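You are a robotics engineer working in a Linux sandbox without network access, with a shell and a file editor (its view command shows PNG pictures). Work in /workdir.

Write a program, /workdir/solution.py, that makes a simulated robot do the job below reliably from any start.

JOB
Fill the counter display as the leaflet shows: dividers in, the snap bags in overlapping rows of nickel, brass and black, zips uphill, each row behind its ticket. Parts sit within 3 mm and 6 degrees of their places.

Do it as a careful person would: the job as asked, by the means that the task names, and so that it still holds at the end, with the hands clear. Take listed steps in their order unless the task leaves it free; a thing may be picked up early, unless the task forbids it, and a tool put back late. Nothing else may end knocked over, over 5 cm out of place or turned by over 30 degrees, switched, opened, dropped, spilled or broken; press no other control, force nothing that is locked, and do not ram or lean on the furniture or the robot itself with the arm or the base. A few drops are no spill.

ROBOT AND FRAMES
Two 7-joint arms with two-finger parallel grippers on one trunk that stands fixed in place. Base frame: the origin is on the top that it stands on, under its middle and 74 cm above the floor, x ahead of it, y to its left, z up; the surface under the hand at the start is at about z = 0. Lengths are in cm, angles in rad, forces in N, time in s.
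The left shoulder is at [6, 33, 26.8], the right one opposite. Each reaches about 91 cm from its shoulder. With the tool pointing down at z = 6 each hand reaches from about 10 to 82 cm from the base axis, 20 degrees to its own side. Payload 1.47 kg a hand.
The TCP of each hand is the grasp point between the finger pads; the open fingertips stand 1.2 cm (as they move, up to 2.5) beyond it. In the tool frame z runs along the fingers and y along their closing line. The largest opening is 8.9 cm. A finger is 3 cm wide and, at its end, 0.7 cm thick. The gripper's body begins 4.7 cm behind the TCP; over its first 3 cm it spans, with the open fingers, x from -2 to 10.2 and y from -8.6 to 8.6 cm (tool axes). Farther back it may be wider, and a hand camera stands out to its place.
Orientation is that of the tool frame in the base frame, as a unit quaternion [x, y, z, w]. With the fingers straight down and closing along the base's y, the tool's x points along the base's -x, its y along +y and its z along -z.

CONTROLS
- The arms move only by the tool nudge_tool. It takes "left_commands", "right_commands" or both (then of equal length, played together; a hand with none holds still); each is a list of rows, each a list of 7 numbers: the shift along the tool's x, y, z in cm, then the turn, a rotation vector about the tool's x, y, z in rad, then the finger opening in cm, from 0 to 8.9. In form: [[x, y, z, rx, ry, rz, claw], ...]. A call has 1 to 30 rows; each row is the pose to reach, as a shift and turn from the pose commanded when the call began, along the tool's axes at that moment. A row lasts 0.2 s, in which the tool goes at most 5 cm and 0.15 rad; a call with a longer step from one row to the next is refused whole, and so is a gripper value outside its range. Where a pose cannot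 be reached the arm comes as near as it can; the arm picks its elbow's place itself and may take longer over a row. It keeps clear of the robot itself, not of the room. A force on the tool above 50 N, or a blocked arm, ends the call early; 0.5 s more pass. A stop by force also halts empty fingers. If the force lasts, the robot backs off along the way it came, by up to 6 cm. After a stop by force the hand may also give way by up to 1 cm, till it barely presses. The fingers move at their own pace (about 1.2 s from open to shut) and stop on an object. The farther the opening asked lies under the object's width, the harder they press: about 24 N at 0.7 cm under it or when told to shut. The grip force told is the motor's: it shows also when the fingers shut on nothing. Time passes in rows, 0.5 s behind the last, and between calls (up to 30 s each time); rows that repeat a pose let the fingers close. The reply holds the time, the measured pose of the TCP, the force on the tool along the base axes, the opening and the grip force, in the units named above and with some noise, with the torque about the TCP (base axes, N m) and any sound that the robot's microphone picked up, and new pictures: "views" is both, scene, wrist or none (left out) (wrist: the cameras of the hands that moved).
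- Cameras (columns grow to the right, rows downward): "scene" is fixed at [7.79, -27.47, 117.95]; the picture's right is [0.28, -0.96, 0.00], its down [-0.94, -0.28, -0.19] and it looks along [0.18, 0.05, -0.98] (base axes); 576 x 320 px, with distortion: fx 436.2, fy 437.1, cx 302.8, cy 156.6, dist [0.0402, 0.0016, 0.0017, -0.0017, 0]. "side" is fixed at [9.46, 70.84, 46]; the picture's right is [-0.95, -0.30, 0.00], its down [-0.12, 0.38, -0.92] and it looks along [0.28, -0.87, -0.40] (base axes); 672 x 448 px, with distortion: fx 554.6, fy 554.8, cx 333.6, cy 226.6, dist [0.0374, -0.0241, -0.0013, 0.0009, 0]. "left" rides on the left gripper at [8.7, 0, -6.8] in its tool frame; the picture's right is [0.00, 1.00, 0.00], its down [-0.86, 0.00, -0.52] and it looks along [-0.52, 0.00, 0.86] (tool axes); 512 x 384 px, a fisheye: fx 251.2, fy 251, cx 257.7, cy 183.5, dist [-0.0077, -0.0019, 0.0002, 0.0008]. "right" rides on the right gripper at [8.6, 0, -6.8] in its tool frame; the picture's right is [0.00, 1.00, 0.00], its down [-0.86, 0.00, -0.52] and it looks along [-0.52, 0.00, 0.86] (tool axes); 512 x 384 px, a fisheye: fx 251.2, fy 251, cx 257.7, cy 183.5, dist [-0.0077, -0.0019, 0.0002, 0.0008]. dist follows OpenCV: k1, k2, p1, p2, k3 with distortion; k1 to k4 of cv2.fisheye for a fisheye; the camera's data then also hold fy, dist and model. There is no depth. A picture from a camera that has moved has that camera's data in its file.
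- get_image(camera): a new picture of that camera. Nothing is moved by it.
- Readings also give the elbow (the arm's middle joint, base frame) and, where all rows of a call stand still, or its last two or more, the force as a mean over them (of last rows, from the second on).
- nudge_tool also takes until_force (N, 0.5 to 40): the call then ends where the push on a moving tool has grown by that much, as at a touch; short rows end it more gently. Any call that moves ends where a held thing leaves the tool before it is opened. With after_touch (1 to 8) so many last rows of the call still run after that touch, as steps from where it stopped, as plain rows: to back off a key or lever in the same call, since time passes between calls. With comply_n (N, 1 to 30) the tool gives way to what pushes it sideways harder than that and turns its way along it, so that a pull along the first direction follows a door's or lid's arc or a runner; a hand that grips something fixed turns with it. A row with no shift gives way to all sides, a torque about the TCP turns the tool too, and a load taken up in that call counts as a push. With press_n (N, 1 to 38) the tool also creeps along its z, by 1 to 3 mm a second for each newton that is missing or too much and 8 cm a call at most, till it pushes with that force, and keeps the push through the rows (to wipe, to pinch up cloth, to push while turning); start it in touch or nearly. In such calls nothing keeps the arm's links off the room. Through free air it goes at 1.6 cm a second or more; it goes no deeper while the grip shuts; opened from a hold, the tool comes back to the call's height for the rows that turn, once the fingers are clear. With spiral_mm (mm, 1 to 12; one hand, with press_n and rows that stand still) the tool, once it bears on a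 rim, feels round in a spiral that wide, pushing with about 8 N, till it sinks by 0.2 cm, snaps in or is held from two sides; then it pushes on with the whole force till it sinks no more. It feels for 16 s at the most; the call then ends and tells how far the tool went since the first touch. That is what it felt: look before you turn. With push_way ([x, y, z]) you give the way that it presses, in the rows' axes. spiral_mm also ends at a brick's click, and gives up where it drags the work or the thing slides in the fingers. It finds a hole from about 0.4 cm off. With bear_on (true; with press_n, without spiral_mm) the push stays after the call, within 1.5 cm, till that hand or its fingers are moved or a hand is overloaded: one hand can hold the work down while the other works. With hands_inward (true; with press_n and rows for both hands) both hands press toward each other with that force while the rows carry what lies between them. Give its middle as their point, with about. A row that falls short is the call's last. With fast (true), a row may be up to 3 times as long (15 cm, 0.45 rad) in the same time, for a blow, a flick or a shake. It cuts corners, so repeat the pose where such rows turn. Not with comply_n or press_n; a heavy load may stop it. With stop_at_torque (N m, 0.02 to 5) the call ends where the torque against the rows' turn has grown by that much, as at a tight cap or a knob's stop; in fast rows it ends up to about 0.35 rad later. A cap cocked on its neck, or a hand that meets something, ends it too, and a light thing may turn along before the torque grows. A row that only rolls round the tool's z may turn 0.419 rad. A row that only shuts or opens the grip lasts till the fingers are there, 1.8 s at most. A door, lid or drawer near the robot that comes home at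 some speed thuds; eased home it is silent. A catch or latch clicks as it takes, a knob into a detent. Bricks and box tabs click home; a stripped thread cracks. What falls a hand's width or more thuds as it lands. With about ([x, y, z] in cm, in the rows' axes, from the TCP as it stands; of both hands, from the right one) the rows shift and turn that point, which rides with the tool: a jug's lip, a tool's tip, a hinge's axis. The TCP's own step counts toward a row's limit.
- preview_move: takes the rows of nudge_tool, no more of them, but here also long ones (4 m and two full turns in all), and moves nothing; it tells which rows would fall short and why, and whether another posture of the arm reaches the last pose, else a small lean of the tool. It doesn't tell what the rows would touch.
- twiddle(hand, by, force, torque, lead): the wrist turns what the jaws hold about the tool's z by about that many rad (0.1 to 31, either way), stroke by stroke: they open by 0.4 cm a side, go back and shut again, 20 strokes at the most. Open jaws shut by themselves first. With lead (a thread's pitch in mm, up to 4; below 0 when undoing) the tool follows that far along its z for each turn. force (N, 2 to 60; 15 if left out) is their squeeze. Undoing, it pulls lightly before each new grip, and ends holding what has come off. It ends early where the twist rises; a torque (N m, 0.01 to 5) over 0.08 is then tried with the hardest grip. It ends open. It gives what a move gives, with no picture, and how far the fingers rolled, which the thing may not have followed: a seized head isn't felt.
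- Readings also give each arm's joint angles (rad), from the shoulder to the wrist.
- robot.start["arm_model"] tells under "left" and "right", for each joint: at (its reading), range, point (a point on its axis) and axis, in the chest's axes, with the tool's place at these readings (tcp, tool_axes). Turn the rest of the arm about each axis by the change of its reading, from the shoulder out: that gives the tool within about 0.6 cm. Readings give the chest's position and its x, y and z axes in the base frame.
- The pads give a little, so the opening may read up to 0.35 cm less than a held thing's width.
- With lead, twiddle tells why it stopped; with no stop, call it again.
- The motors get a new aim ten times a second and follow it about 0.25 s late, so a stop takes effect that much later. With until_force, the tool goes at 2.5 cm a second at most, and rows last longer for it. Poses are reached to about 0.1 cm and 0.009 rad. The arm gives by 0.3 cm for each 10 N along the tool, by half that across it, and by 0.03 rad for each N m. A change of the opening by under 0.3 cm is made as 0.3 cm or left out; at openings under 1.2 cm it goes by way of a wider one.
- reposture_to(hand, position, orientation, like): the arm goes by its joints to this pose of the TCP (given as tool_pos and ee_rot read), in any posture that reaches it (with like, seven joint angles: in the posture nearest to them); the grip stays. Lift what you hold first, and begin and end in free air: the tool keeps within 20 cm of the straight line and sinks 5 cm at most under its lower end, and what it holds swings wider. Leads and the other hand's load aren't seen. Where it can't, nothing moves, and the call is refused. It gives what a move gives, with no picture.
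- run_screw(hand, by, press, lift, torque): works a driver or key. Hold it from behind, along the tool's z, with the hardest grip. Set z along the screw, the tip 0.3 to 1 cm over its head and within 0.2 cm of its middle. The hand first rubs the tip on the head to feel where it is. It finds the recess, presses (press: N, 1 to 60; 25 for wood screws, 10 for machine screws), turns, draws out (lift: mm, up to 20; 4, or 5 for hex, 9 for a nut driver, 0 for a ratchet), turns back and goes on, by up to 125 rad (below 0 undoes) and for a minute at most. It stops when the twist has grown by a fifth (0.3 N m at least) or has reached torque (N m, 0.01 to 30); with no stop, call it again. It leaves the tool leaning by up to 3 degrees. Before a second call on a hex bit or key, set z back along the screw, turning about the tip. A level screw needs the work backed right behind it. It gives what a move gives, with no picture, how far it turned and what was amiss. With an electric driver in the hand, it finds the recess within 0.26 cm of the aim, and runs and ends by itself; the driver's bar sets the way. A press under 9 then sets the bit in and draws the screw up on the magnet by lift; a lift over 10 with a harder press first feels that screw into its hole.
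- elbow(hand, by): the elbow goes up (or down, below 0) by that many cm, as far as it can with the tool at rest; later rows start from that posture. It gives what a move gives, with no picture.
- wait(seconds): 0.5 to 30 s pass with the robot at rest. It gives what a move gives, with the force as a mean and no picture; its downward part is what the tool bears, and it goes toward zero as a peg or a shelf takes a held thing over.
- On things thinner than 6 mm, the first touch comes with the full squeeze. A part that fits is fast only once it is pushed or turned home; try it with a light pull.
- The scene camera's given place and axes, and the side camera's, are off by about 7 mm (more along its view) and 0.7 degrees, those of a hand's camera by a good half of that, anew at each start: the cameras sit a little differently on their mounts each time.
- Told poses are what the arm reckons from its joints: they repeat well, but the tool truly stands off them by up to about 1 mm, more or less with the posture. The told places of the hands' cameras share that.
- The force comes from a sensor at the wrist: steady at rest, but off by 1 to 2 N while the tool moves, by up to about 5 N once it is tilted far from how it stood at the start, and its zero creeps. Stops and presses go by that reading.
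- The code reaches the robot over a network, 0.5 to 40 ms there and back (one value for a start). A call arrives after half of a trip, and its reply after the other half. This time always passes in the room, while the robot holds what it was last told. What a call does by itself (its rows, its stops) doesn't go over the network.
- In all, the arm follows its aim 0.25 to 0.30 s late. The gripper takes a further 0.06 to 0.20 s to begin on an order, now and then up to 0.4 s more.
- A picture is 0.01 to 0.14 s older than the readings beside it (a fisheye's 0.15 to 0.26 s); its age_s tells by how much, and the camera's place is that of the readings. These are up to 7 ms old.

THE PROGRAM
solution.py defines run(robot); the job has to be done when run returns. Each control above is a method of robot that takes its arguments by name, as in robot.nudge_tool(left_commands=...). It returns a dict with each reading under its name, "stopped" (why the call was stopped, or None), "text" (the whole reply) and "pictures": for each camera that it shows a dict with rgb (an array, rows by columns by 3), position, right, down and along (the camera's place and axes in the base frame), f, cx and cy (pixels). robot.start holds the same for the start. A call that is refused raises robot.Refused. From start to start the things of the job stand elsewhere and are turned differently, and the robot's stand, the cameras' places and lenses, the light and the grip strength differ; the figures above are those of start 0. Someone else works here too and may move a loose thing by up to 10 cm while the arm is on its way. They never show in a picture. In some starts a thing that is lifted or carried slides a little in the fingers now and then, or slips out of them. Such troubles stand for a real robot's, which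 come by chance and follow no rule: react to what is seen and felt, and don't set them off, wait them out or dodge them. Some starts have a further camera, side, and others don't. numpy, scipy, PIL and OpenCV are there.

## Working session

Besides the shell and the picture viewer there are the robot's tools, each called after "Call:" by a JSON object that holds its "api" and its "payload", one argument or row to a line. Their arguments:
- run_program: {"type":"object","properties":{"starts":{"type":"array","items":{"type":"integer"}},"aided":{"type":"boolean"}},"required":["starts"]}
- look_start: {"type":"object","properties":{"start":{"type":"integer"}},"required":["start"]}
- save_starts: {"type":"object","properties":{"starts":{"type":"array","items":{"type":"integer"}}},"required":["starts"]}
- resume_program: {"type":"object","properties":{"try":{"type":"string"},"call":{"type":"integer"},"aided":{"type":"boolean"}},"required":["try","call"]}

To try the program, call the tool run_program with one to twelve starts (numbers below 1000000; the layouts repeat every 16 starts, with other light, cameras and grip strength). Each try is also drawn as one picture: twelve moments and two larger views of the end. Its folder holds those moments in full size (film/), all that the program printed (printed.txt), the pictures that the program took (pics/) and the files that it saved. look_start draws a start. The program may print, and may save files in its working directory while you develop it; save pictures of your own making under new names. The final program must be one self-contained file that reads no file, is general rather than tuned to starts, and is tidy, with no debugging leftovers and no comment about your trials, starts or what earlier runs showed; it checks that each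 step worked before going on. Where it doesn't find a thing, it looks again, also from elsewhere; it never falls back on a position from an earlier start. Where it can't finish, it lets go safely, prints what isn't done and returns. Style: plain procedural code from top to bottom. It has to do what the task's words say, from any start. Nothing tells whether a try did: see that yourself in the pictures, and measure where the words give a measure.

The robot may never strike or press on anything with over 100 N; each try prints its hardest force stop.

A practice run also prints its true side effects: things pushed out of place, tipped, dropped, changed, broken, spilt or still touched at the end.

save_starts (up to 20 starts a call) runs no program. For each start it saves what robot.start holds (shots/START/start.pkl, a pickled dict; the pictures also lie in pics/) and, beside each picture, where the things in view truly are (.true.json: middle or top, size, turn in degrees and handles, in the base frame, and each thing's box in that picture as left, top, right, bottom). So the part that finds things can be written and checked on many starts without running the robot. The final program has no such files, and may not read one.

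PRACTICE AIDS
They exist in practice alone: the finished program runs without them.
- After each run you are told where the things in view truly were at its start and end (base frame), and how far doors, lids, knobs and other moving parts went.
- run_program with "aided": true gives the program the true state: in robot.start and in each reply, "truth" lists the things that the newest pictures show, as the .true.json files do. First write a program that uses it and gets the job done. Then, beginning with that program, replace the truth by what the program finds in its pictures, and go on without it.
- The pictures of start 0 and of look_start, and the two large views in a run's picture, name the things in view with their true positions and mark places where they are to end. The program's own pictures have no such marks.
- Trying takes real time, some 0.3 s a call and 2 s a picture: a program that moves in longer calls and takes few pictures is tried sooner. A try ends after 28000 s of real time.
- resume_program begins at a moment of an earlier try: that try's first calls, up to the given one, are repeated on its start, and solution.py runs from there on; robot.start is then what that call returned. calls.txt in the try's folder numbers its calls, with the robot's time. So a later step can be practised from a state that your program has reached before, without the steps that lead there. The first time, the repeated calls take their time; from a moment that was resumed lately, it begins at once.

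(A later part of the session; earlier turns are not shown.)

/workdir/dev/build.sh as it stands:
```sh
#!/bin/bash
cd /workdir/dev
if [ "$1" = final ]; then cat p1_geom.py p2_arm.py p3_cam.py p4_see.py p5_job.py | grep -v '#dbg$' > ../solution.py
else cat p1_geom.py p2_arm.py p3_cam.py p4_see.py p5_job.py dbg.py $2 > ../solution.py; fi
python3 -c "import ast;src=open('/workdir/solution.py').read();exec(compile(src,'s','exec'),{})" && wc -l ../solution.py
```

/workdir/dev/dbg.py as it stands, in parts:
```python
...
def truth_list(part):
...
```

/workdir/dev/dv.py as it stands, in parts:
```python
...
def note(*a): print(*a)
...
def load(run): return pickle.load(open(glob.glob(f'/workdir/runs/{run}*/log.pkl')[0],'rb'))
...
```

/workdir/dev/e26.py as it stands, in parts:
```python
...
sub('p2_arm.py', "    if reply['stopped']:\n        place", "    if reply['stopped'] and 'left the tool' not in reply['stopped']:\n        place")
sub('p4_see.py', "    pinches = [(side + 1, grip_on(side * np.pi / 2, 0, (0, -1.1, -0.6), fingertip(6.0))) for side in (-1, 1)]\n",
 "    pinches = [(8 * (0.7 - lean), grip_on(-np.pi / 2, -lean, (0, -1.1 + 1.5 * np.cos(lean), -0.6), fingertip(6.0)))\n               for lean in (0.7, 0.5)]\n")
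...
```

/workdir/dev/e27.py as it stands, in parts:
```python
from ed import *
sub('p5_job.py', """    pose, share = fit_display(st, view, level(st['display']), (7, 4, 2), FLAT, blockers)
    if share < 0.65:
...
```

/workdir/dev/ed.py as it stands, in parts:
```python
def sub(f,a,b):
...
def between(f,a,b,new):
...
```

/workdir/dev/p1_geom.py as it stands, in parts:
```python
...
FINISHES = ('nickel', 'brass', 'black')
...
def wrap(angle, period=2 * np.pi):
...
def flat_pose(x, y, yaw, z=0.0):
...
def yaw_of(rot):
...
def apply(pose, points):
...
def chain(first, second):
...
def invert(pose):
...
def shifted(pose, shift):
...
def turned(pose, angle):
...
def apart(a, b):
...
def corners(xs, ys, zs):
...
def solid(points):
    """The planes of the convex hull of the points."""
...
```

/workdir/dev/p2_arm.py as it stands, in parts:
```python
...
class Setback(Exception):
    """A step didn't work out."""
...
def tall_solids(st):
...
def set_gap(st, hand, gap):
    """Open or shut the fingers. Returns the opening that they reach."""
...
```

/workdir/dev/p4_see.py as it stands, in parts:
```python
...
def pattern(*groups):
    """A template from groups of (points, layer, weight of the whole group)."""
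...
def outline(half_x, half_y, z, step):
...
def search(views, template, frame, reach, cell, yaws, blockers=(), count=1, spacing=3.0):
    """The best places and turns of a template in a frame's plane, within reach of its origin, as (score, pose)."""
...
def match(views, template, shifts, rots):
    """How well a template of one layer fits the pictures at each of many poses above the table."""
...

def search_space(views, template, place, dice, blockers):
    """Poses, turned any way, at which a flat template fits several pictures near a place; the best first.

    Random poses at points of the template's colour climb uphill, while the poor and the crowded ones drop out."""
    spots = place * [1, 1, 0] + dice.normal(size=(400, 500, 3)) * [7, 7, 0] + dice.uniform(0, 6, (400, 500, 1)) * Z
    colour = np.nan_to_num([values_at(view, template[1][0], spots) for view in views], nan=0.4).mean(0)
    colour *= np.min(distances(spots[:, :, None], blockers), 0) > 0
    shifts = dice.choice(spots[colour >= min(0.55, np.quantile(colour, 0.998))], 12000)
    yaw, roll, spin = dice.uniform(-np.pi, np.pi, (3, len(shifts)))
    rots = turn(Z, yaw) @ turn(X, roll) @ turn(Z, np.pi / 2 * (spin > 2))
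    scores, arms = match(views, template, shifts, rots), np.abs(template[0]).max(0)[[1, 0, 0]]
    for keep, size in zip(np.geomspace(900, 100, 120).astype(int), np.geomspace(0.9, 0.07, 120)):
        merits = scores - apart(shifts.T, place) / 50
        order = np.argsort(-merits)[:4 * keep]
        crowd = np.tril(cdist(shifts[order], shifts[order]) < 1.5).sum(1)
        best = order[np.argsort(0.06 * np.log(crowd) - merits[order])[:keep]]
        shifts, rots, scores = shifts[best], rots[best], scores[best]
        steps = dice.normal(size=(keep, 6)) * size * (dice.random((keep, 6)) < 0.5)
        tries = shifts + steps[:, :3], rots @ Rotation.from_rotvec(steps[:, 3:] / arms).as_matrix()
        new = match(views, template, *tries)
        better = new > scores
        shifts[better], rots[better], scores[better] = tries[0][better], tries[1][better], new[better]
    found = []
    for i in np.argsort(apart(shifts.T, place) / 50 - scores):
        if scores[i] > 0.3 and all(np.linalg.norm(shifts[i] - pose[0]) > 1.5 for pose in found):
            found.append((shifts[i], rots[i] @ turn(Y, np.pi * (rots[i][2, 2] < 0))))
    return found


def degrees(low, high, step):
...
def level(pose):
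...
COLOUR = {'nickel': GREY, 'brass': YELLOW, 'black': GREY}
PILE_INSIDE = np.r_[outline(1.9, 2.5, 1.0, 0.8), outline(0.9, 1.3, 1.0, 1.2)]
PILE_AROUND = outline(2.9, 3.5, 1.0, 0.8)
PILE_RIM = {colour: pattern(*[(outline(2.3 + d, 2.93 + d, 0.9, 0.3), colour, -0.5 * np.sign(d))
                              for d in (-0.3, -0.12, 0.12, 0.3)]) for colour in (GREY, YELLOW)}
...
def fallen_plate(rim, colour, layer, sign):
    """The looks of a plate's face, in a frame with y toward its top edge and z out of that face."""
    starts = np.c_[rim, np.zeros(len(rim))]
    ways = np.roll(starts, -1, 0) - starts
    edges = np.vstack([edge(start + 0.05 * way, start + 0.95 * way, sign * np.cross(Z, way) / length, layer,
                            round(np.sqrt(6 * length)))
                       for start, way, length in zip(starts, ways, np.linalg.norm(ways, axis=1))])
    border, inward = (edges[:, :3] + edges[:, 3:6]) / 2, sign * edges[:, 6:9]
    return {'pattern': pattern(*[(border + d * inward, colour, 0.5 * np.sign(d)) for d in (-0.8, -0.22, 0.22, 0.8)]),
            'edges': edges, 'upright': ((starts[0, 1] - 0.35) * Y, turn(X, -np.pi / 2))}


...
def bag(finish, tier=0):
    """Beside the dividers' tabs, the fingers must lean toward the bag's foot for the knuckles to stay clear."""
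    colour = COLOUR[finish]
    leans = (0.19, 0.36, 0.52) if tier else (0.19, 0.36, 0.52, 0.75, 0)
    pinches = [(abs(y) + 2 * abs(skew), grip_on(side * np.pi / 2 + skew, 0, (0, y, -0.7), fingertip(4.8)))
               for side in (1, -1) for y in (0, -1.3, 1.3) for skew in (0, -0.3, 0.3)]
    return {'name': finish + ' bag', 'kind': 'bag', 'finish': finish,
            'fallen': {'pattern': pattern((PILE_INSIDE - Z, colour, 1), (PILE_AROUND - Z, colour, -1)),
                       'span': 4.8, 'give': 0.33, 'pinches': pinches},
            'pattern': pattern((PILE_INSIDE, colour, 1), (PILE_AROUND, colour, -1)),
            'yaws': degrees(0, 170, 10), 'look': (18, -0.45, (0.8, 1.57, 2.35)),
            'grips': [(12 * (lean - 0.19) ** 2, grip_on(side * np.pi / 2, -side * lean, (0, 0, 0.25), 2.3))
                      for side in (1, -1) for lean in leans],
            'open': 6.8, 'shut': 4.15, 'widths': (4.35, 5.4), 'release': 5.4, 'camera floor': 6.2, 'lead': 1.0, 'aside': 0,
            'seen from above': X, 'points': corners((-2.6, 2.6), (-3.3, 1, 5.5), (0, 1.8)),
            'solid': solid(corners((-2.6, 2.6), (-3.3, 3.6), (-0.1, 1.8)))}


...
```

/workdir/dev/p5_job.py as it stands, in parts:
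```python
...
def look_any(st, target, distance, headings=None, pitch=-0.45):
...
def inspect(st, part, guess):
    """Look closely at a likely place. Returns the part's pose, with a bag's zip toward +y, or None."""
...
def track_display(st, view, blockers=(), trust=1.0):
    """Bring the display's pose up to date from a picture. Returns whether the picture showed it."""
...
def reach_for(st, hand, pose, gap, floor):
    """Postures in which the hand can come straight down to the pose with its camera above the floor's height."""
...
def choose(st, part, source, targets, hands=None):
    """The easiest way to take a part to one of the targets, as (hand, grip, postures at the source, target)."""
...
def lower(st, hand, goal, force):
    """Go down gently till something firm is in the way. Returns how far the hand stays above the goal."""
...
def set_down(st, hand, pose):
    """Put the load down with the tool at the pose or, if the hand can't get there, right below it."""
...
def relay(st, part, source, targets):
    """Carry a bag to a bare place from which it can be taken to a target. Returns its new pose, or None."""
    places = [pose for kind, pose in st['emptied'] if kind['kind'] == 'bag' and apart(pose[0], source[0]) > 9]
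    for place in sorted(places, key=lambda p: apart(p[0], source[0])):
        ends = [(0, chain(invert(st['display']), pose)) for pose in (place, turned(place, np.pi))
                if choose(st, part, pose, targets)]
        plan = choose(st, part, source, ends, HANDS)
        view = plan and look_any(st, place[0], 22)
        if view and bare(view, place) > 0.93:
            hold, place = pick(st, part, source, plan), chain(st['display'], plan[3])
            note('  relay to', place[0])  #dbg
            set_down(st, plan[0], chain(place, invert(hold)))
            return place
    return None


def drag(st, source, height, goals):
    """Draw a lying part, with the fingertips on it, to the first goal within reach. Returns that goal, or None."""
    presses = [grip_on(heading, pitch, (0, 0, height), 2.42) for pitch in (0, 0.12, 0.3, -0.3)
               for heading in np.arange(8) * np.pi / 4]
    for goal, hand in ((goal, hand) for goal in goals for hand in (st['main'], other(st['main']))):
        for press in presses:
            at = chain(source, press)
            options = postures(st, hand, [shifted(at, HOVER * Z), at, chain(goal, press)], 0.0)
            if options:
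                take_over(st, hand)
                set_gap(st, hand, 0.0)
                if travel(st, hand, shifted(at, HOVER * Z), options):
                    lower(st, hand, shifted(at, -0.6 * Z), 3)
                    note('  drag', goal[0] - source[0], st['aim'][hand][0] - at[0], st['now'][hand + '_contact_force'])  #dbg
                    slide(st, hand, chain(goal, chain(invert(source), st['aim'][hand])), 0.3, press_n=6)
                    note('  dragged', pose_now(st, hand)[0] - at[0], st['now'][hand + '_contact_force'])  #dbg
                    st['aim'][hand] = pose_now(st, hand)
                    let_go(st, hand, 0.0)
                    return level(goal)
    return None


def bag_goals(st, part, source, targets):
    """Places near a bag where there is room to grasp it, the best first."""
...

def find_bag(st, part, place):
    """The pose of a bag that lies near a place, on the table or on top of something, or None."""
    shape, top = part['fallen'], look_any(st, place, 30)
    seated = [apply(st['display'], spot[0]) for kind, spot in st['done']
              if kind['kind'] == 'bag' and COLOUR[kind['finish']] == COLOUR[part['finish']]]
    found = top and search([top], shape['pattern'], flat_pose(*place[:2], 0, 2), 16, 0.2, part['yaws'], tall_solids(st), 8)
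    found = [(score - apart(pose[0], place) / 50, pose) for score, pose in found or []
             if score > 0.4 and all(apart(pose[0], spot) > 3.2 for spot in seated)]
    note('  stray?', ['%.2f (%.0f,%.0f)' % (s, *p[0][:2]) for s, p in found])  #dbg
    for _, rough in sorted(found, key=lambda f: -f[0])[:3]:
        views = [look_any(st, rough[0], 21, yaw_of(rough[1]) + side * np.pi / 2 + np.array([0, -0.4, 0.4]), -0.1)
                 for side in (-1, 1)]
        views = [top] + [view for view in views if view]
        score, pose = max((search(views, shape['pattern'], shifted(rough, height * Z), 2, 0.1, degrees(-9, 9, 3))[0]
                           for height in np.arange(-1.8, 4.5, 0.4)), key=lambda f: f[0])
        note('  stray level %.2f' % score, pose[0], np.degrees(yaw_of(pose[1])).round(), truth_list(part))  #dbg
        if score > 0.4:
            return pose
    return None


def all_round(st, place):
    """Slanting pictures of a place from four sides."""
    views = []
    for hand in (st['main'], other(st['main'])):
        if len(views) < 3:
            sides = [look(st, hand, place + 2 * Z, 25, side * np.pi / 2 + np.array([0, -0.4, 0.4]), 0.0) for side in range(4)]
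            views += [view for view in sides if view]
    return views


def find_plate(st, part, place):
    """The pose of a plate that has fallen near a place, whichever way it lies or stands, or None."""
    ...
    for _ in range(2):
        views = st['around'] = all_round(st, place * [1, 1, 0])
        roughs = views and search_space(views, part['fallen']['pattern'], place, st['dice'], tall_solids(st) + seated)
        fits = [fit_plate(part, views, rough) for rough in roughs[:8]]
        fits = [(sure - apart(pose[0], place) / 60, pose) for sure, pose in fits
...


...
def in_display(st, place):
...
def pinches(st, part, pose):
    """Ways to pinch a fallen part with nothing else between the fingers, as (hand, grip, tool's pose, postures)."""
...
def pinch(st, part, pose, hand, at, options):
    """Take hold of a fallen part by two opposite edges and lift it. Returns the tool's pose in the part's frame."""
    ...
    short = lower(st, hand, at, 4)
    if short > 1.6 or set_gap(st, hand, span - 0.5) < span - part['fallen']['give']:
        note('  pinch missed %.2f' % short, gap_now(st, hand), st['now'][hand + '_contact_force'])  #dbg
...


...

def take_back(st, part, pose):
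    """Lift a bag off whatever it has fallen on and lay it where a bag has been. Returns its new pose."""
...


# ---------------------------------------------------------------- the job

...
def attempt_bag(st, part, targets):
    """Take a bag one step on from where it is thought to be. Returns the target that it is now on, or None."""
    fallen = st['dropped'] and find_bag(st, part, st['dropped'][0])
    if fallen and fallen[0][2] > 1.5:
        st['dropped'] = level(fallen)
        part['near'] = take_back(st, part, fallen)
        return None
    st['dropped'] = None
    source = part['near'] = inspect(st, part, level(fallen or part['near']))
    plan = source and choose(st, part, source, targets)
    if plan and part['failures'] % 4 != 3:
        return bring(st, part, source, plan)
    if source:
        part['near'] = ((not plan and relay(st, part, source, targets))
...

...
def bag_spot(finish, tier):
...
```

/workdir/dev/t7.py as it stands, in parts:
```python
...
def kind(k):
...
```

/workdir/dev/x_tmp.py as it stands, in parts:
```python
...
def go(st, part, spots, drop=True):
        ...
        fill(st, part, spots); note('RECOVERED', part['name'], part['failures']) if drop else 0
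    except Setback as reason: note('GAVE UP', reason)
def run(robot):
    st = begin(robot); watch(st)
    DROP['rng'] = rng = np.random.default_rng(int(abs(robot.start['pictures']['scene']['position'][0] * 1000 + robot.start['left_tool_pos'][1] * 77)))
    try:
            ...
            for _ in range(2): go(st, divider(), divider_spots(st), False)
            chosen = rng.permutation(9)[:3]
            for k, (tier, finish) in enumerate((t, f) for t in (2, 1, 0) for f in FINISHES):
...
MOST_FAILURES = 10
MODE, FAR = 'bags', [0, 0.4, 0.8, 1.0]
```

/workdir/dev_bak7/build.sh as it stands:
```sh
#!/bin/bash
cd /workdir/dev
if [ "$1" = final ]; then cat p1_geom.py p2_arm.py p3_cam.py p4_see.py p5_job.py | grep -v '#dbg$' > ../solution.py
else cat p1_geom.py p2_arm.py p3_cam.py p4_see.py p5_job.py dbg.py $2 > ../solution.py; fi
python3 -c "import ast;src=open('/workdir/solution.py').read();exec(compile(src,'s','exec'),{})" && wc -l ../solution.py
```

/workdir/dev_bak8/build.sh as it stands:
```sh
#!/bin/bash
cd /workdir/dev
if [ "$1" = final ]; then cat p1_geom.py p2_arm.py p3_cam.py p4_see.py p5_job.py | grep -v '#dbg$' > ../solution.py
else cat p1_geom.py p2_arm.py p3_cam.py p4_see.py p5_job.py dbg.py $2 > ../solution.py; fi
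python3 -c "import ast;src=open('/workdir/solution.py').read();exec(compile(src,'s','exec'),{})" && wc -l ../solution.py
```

```bash
cd /workdir/dev; grep -A6 "^\[66|606" ../runs/039_start147/notes.txt | sed -E 's/ +/ /g' | cut -c1-150; python3 - <<'E'
from dv import *
L=load('039_start147'); print([(t['name'][:5],t['centre'],t['yaw'],t['tilt']) for t in L[67]['truth'] if 'brass snap' in t['name'] or 'counter d' in t['name']])
E
cat > e28.py <<'E'
from ed import *
sub('p4_see.py',"def search_space(views, template, place, dice, blockers):","def search_space(views, template, place, spread, dice, blockers):")
sub('p4_see.py',"spots = place * [1, 1, 0] + dice.normal(size=(400, 500, 3)) * [7, 7, 0] + dice.uniform(0, 6, (400, 500, 1)) * Z",
 "spots = (place + spread * dice.normal(size=(400, 500, 3))) * [1, 1, 0] + dice.uniform(0, 6, (400, 500, 1)) * Z")
sub('p5_job.py',"part['fallen']['pattern'], place, st['dice'], tall_solids(st) + seated)","part['fallen']['pattern'], place, 7, st['dice'], tall_solids(st) + seated)")
sub('p4_see.py',"""            'fallen': {'pattern': pattern((PILE_INSIDE - Z, colour, 1), (PILE_AROUND - Z, colour, -1)),
                       'span': 4.8, 'give': 0.33, 'pinches': pinches},""",
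"""            'fallen': {'pattern': pattern(*rings), 'span': 4.8, 'give': 0.5, 'squeeze': 1.0, 'pinches': pinches},""")
sub('p4_see.py',"""    return {'name': finish + ' bag',""","""    rings = [(outline(2.3 + d, 2.93 + d, 0, 0.6), colour, -0.5 * np.sign(d)) for d in (-0.7, -0.2, 0.2, 0.6)]
    return {'name': finish + ' bag',""")
sub('p4_see.py',"""'edges': edges, 'upright': (""","""'edges': edges, 'squeeze': 0.5, 'upright': (""")
sub('p5_job.py',"set_gap(st, hand, span - 0.5) <","set_gap(st, hand, span - part['fallen']['squeeze']) <")
between('p5_job.py',"def find_bag(","def all_round(",'''def find_bag(st, part, place):
    """The pose of the middle of a bag's pile that lies near a place, on the table or on top of something, or None."""
    top = look_any(st, place, 30)
    if not top:
        return None
    if apart(place, st['display'][0]) < 18:
        track_display(st, top)
    seated = [apply(st['display'], spot[0]) + 1.2 * Z for kind, spot in st['done']
              if kind['kind'] == 'bag' and COLOUR[kind['finish']] == COLOUR[part['finish']]]
    found = search([top], part['pattern'], flat_pose(*place[:2], 0, 1), 16, 0.2, part['yaws'], tall_solids(st), 12)
    found = [(score - apart(pose[0], place) / 50 - 0.5 * any(apart(pose[0], spot) < 3.2 for spot in seated), pose)
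             for score, pose in found if score > 0.4]
    note('  stray?', ['%.2f (%.0f,%.0f)' % (s, *p[0][:2]) for s, p in found])  #dbg
    for _, rough in sorted(found, key=lambda f: -f[0])[:4]:
        views = [look_any(st, rough[0] + Z, 21, yaw_of(rough[1]) + side * np.pi / 2 + np.array([0, -0.4, 0.4]), -0.1)
                 for side in (-1, 1)]
        st['around'] = [top] + [view for view in views if view]
        for pose in search_space(st['around'], part['fallen']['pattern'], rough[0], 1.2, st['dice'], tall_solids(st))[:1]:
            note('  stray level', pose[0], np.degrees(yaw_of(pose[1])).round(), pose[1][:, 2], truth_list(part))  #dbg
            if all(np.linalg.norm((pose[0] - spot) * [1, 1, 2]) > 2.6 for spot in seated):
                return pose
    return None


''')
between('p5_job.py',"def take_back(","# ---------------------------------------------------------------- the job",'''def lift_off(st, part, pose):
    """Lift a bag off whatever it has fallen on and lay it where a bag has been. Returns its new pose."""
    places = [turned(place, half) for kind, place in st['emptied'][::-1] for half in (0, np.pi)
              if kind['kind'] == 'bag' and not in_display(st, place[0]) and apart(place[0], pose[0]) > 8]
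    for hand, _, at, options in pinches(st, part, pose):
        for place in places:
            back = chain(shifted(place, Z), chain(invert(pose), at))
            if reach_for(st, hand, back, 6.2, 5.6):
                pinch(st, part, pose, hand, at, options)
                set_down(st, hand, back)
                return place
    part['missed'] = True
    raise Setback(f"the fallen {part['name']} is out of reach")


def take_back(st, part, pose, targets):
    """Get a fallen bag one step nearer to the open table. Returns its pose there, or None.

    The fingers fit beside a bag in a lane only when it lies straight in the middle, so it is first drawn there."""
    seat, tier = min(((chain(st['display'], bag_spot(finish, tier)), tier) for finish in FINISHES for tier in range(3)),
                     key=lambda s: apart(apply(s[0], 0.5 * Y), pose[0]))
    skew = wrap(yaw_of(pose[1]) - yaw_of(seat[1]), np.pi)
    low = in_display(st, pose[0]) and apply(invert(seat), pose[0])[2] < 2.4
    if not (part['missed'] or low and abs(skew) < 0.35):
        return lift_off(st, part, flat_pose(*pose[0][:2], yaw_of(pose[1]), pose[0][2]))
    part['missed'] = False
    if not in_display(st, pose[0]):
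        drag(st, shifted(level(pose), pose[0][2] * Z), 0.8, bag_goals(st, part, level(pose), targets))
        return None
    seen = search(st['around'], PILE_RIM[COLOUR[part['finish']]], seat, (1.6, 2.6), 0.1, degrees(-24, 24, 2))[0][1]
    shift, rot = chain(invert(seat), seen)
    straight = chain(seat, (shift[1] * Y, np.eye(3)))
    note('  lane', shift, np.degrees(yaw_of(rot)), np.degrees(skew), low)  #dbg
    if low and abs(shift[0]) < 0.4 and abs(yaw_of(rot)) < 0.13 and not 0.35 < abs(skew) < 1.3:
        narrow = {**part, 'grips': bag(part['finish'], tier)['grips'], 'open': 5.7, 'seen from above': 0 * X}
        return relay(st, narrow, straight, targets)
    middle, skew = (pose[0], np.clip(skew, -0.6, 0.6)) if 0.35 < abs(skew) < 1.3 else (apply(seen, 0.9 * Z), yaw_of(rot))
    drag(st, flat_pose(*middle[:2], yaw_of(seat[1]) + skew, middle[2]), 1.2,
         [flat_pose(*apply(straight, 0.9 * Z)[:2], yaw_of(seat[1]), middle[2])])
    return None


''')
between('p5_job.py',"""    fallen = st['dropped'] and find_bag(""","""    plan = source and choose(st, part, source, targets)
    if plan and part['failures'] % 4""",'''    fallen = st['dropped'] and find_bag(st, part, st['dropped'][0])
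    on_table = not fallen or fallen[0][2] < 1.7 and not in_display(st, fallen[0])
    source = on_table and inspect(st, part, level(fallen or part['near']))
    if fallen and not source:
        st['dropped'] = level(fallen)
        place = take_back(st, part, fallen, targets)
        if place:
            part['near'], st['dropped'] = place, None
        return None
    part['near'], st['dropped'] = source, None
''')
sub('p5_job.py',"""    places = [pose for kind, pose in st['emptied'] if kind['kind'] == 'bag' and apart(pose[0], source[0]) > 9]
""","""    places = [pose for kind, pose in st['emptied']
              if kind['kind'] == 'bag' and apart(pose[0], source[0]) > 9 and not in_display(st, pose[0])]
""")
sub('p5_job.py',"lower(st, hand, shifted(at, -0.6 * Z), 3)","lower(st, hand, shifted(at, -1.0 * Z), 3)")
E
cp -r ../dev ../dev_bak9; cat ed.py; python3 e28.py
cat > t62.py <<'E'
from dv import *
import re
for s in (139,140,141,142,143,144,147,152):
    L=load('039_start%d'%s); N=open(glob.glob('/workdir/runs/039_start%d/notes.txt'%s)[0]).read().split('\n'); last=None; out=[]
    for l in N:
        m=re.search(r'DROP (\w+)|the (\w+) bag',l)
        if m: fin=m.group(1) or m.group(2)
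        m=re.match(r'\[(\d+)\|\d+\]\s+stray level \S+ \[([^\]]*)\] (\S+)',l)
        if not m: continue
        k=int(m.group(1)); p=np.array(m.group(2).split(),float)
        if last is not None and np.linalg.norm(p[:2]-last[:2])<1.5: continue
        last=p; views=[{a:b for a,b in L[j]['view'].items() if a!='layers'} for j in (k-2,k-1,k)]
        T=min([t for t in L[k]['truth'] if 'snap bag' in t['name']],key=lambda t:apart(t['centre'],p)+abs(t['centre'][2]-p[2])/2); fin=T['name'].split()[0]
        t0=time.time(); f=search_space(views,bag(fin)['fallen']['pattern'],p,1.2,np.random.default_rng(0),[solid(corners((90,99),(0,1),(0,1)))])
        P=f[0]; TP=apply(flat_pose(*T['centre'][:2],np.radians(T['yaw']),T['centre'][2]),[0,-0.95*np.sign(90-T['tilt']),0])
        out.append('%s d%.1f z%.1f/%.1f y%d t%d/%d'%(fin[:2],min(apart(P[0],TP),apart(P[0],2*np.array(T['centre'])-TP)),P[0][2],T['centre'][2],np.degrees(wrap(yaw_of(P[1])-np.radians(T['yaw']),np.pi)),np.degrees(np.arccos(P[1][2,2])),min(T['tilt'],180-T['tilt'])))
    print(s,' | '.join(out),'%.1fs'%(time.time()-t0))
E
python3 t62.py
```

```text
[66|606] DROP brass bag 1.0 0.3582225854514726 3 7
[66|610] SETBACK the brass bag slipped out of the fingers
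[66|610] SLIP brass bag tool [30.66 56.45 13.54] lifts 12
[66|610] after scene [('brass snap bag', [34.1, 54.5, 3.2], -99.0, 22), ('brass snap bag', [28.3, 54.9, 3.2], -99.0, 22), ('brass snap bag', [28.8, 58
[66|610] after left [('brass snap bag', [34.1, 54.5, 3.2], -99.0, 22), ('brass snap bag', [28.3, 54.9, 3.2], -99.0, 22), ('brass snap bag', [28.8, 58.
[67|615] stray? []
[68|620] pile 0.28 [30.86 37.16 0.00] err [17.63 -0.49] -81.0
[('count', [27.7, 55.5, 2.3], -99.0, 0), ('brass', [34.1, 54.5, 3.2], -99.0, 22), ('brass', [28.3, 54.9, 3.2], -99.0, 22), ('brass', [28.8, 58.5, 5.0], 167.0, 91)]
def sub(f,a,b):
    s=open('/workdir/dev/'+f).read(); assert s.count(a)==1,(f,a,s.count(a)); open('/workdir/dev/'+f,'w').write(s.replace(a,b))
def between(f,a,b,new):
    s=open('/workdir/dev/'+f).read(); i=s.index(a); j=s.index(b,i+1) if b else len(s); open('/workdir/dev/'+f,'w').write(s[:i]+new+s[j:])
139 bl d0.3 z3.0/3.2 y0 t15/22 | br d0.2 z3.4/3.8 y2 t28/24 | br d0.1 z4.1/4.2 y0 t11/12 | br d0.1 z0.8/0.9 y3 t5/1 | br d0.0 z0.7/0.9 y3 t13/1 | br d0.1 z0.8/0.9 y0 t4/1 | bl d0.9 z3.4/3.4 y0 t38/22 | bl d1.0 z3.1/3.4 y0 t43/22 1.8s
140 bl d0.0 z1.1/0.9 y-1 t4/1 | br d0.1 z1.0/0.9 y-1 t2/1 | bl d0.5 z6.2/5.0 y0 t5/4 1.8s
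141 bl d1.0 z3.1/3.2 y-86 t25/23 | ni d0.1 z1.4/0.9 y0 t2/1 | ni d0.1 z1.2/0.9 y0 t0/1 | ni d0.1 z1.2/0.9 y0 t3/1 | br d0.1 z3.0/3.4 y-1 t16/6 | bl d0.1 z1.2/0.9 y1 t1/1 1.7s
142 ni d0.1 z3.6/3.8 y-1 t12/21 | bl d0.2 z0.5/0.9 y-3 t4/1 | bl d0.2 z0.5/0.9 y0 t6/1 | bl d0.1 z0.3/0.9 y0 t7/1 | bl d0.1 z0.4/0.9 y0 t6/1 | bl d0.0 z0.4/0.9 y-1 t3/1 | ni d0.5 z3.7/3.4 y0 t11/3 | bl d0.2 z1.0/0.9 y0 t6/1 | bl d0.1 z0.5/0.9 y0 t5/1 1.7s
143 ni d0.1 z3.2/3.2 y0 t15/22 | br d0.1 z2.7/3.6 y-3 t30/23 | ni d0.1 z4.1/3.5 y-1 t7/8 | br d0.1 z0.8/0.9 y5 t22/1 | br d0.0 z0.7/0.9 y2 t14/1 | br d0.1 z0.5/0.9 y4 t9/1 | ni d1.5 z5.1/3.5 y85 t36/8 1.7s
144 ni d0.1 z1.1/0.9 y0 t1/1 | br d0.1 z2.6/3.2 y-3 t27/21 | ni d0.0 z1.3/0.9 y0 t3/1 | ni d0.1 z1.2/0.9 y0 t1/1 | ni d0.0 z1.3/0.9 y0 t1/1 | ni d0.1 z1.1/0.9 y0 t4/1 1.7s
147 ni d0.3 z1.0/0.9 y0 t6/1 | br d0.1 z0.7/1.0 y3 t14/3 1.8s
152 ni d0.1 z1.3/0.9 y0 t1/1 | br d0.2 z0.8/0.9 y-3 t3/1 | bl d0.0 z1.5/1.2 y0 t5/7 1.7s
```

```bash
cd /workdir/dev; python3 - <<'E'
s=open('x_tmp.py').read()
s=s.replace("    except Setback as reason: note('GAVE UP', reason)\ndef run","    except Setback as reason:\n        if MODE == 'bags': raise\n        note('GAVE UP', reason)\ndef run")
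s=s.replace("rng.permutation(9)[:3]","rng.permutation(6)[:3]").replace("[0, 0.4, 0.8, 1.0]","[0.7, 0.85, 1.0]")
open('x_tmp.py','w').write(s)
E
./build.sh dev x_tmp.py; python3 -m py_compile ../solution.py
```

```text
1927 ../solution.py
```

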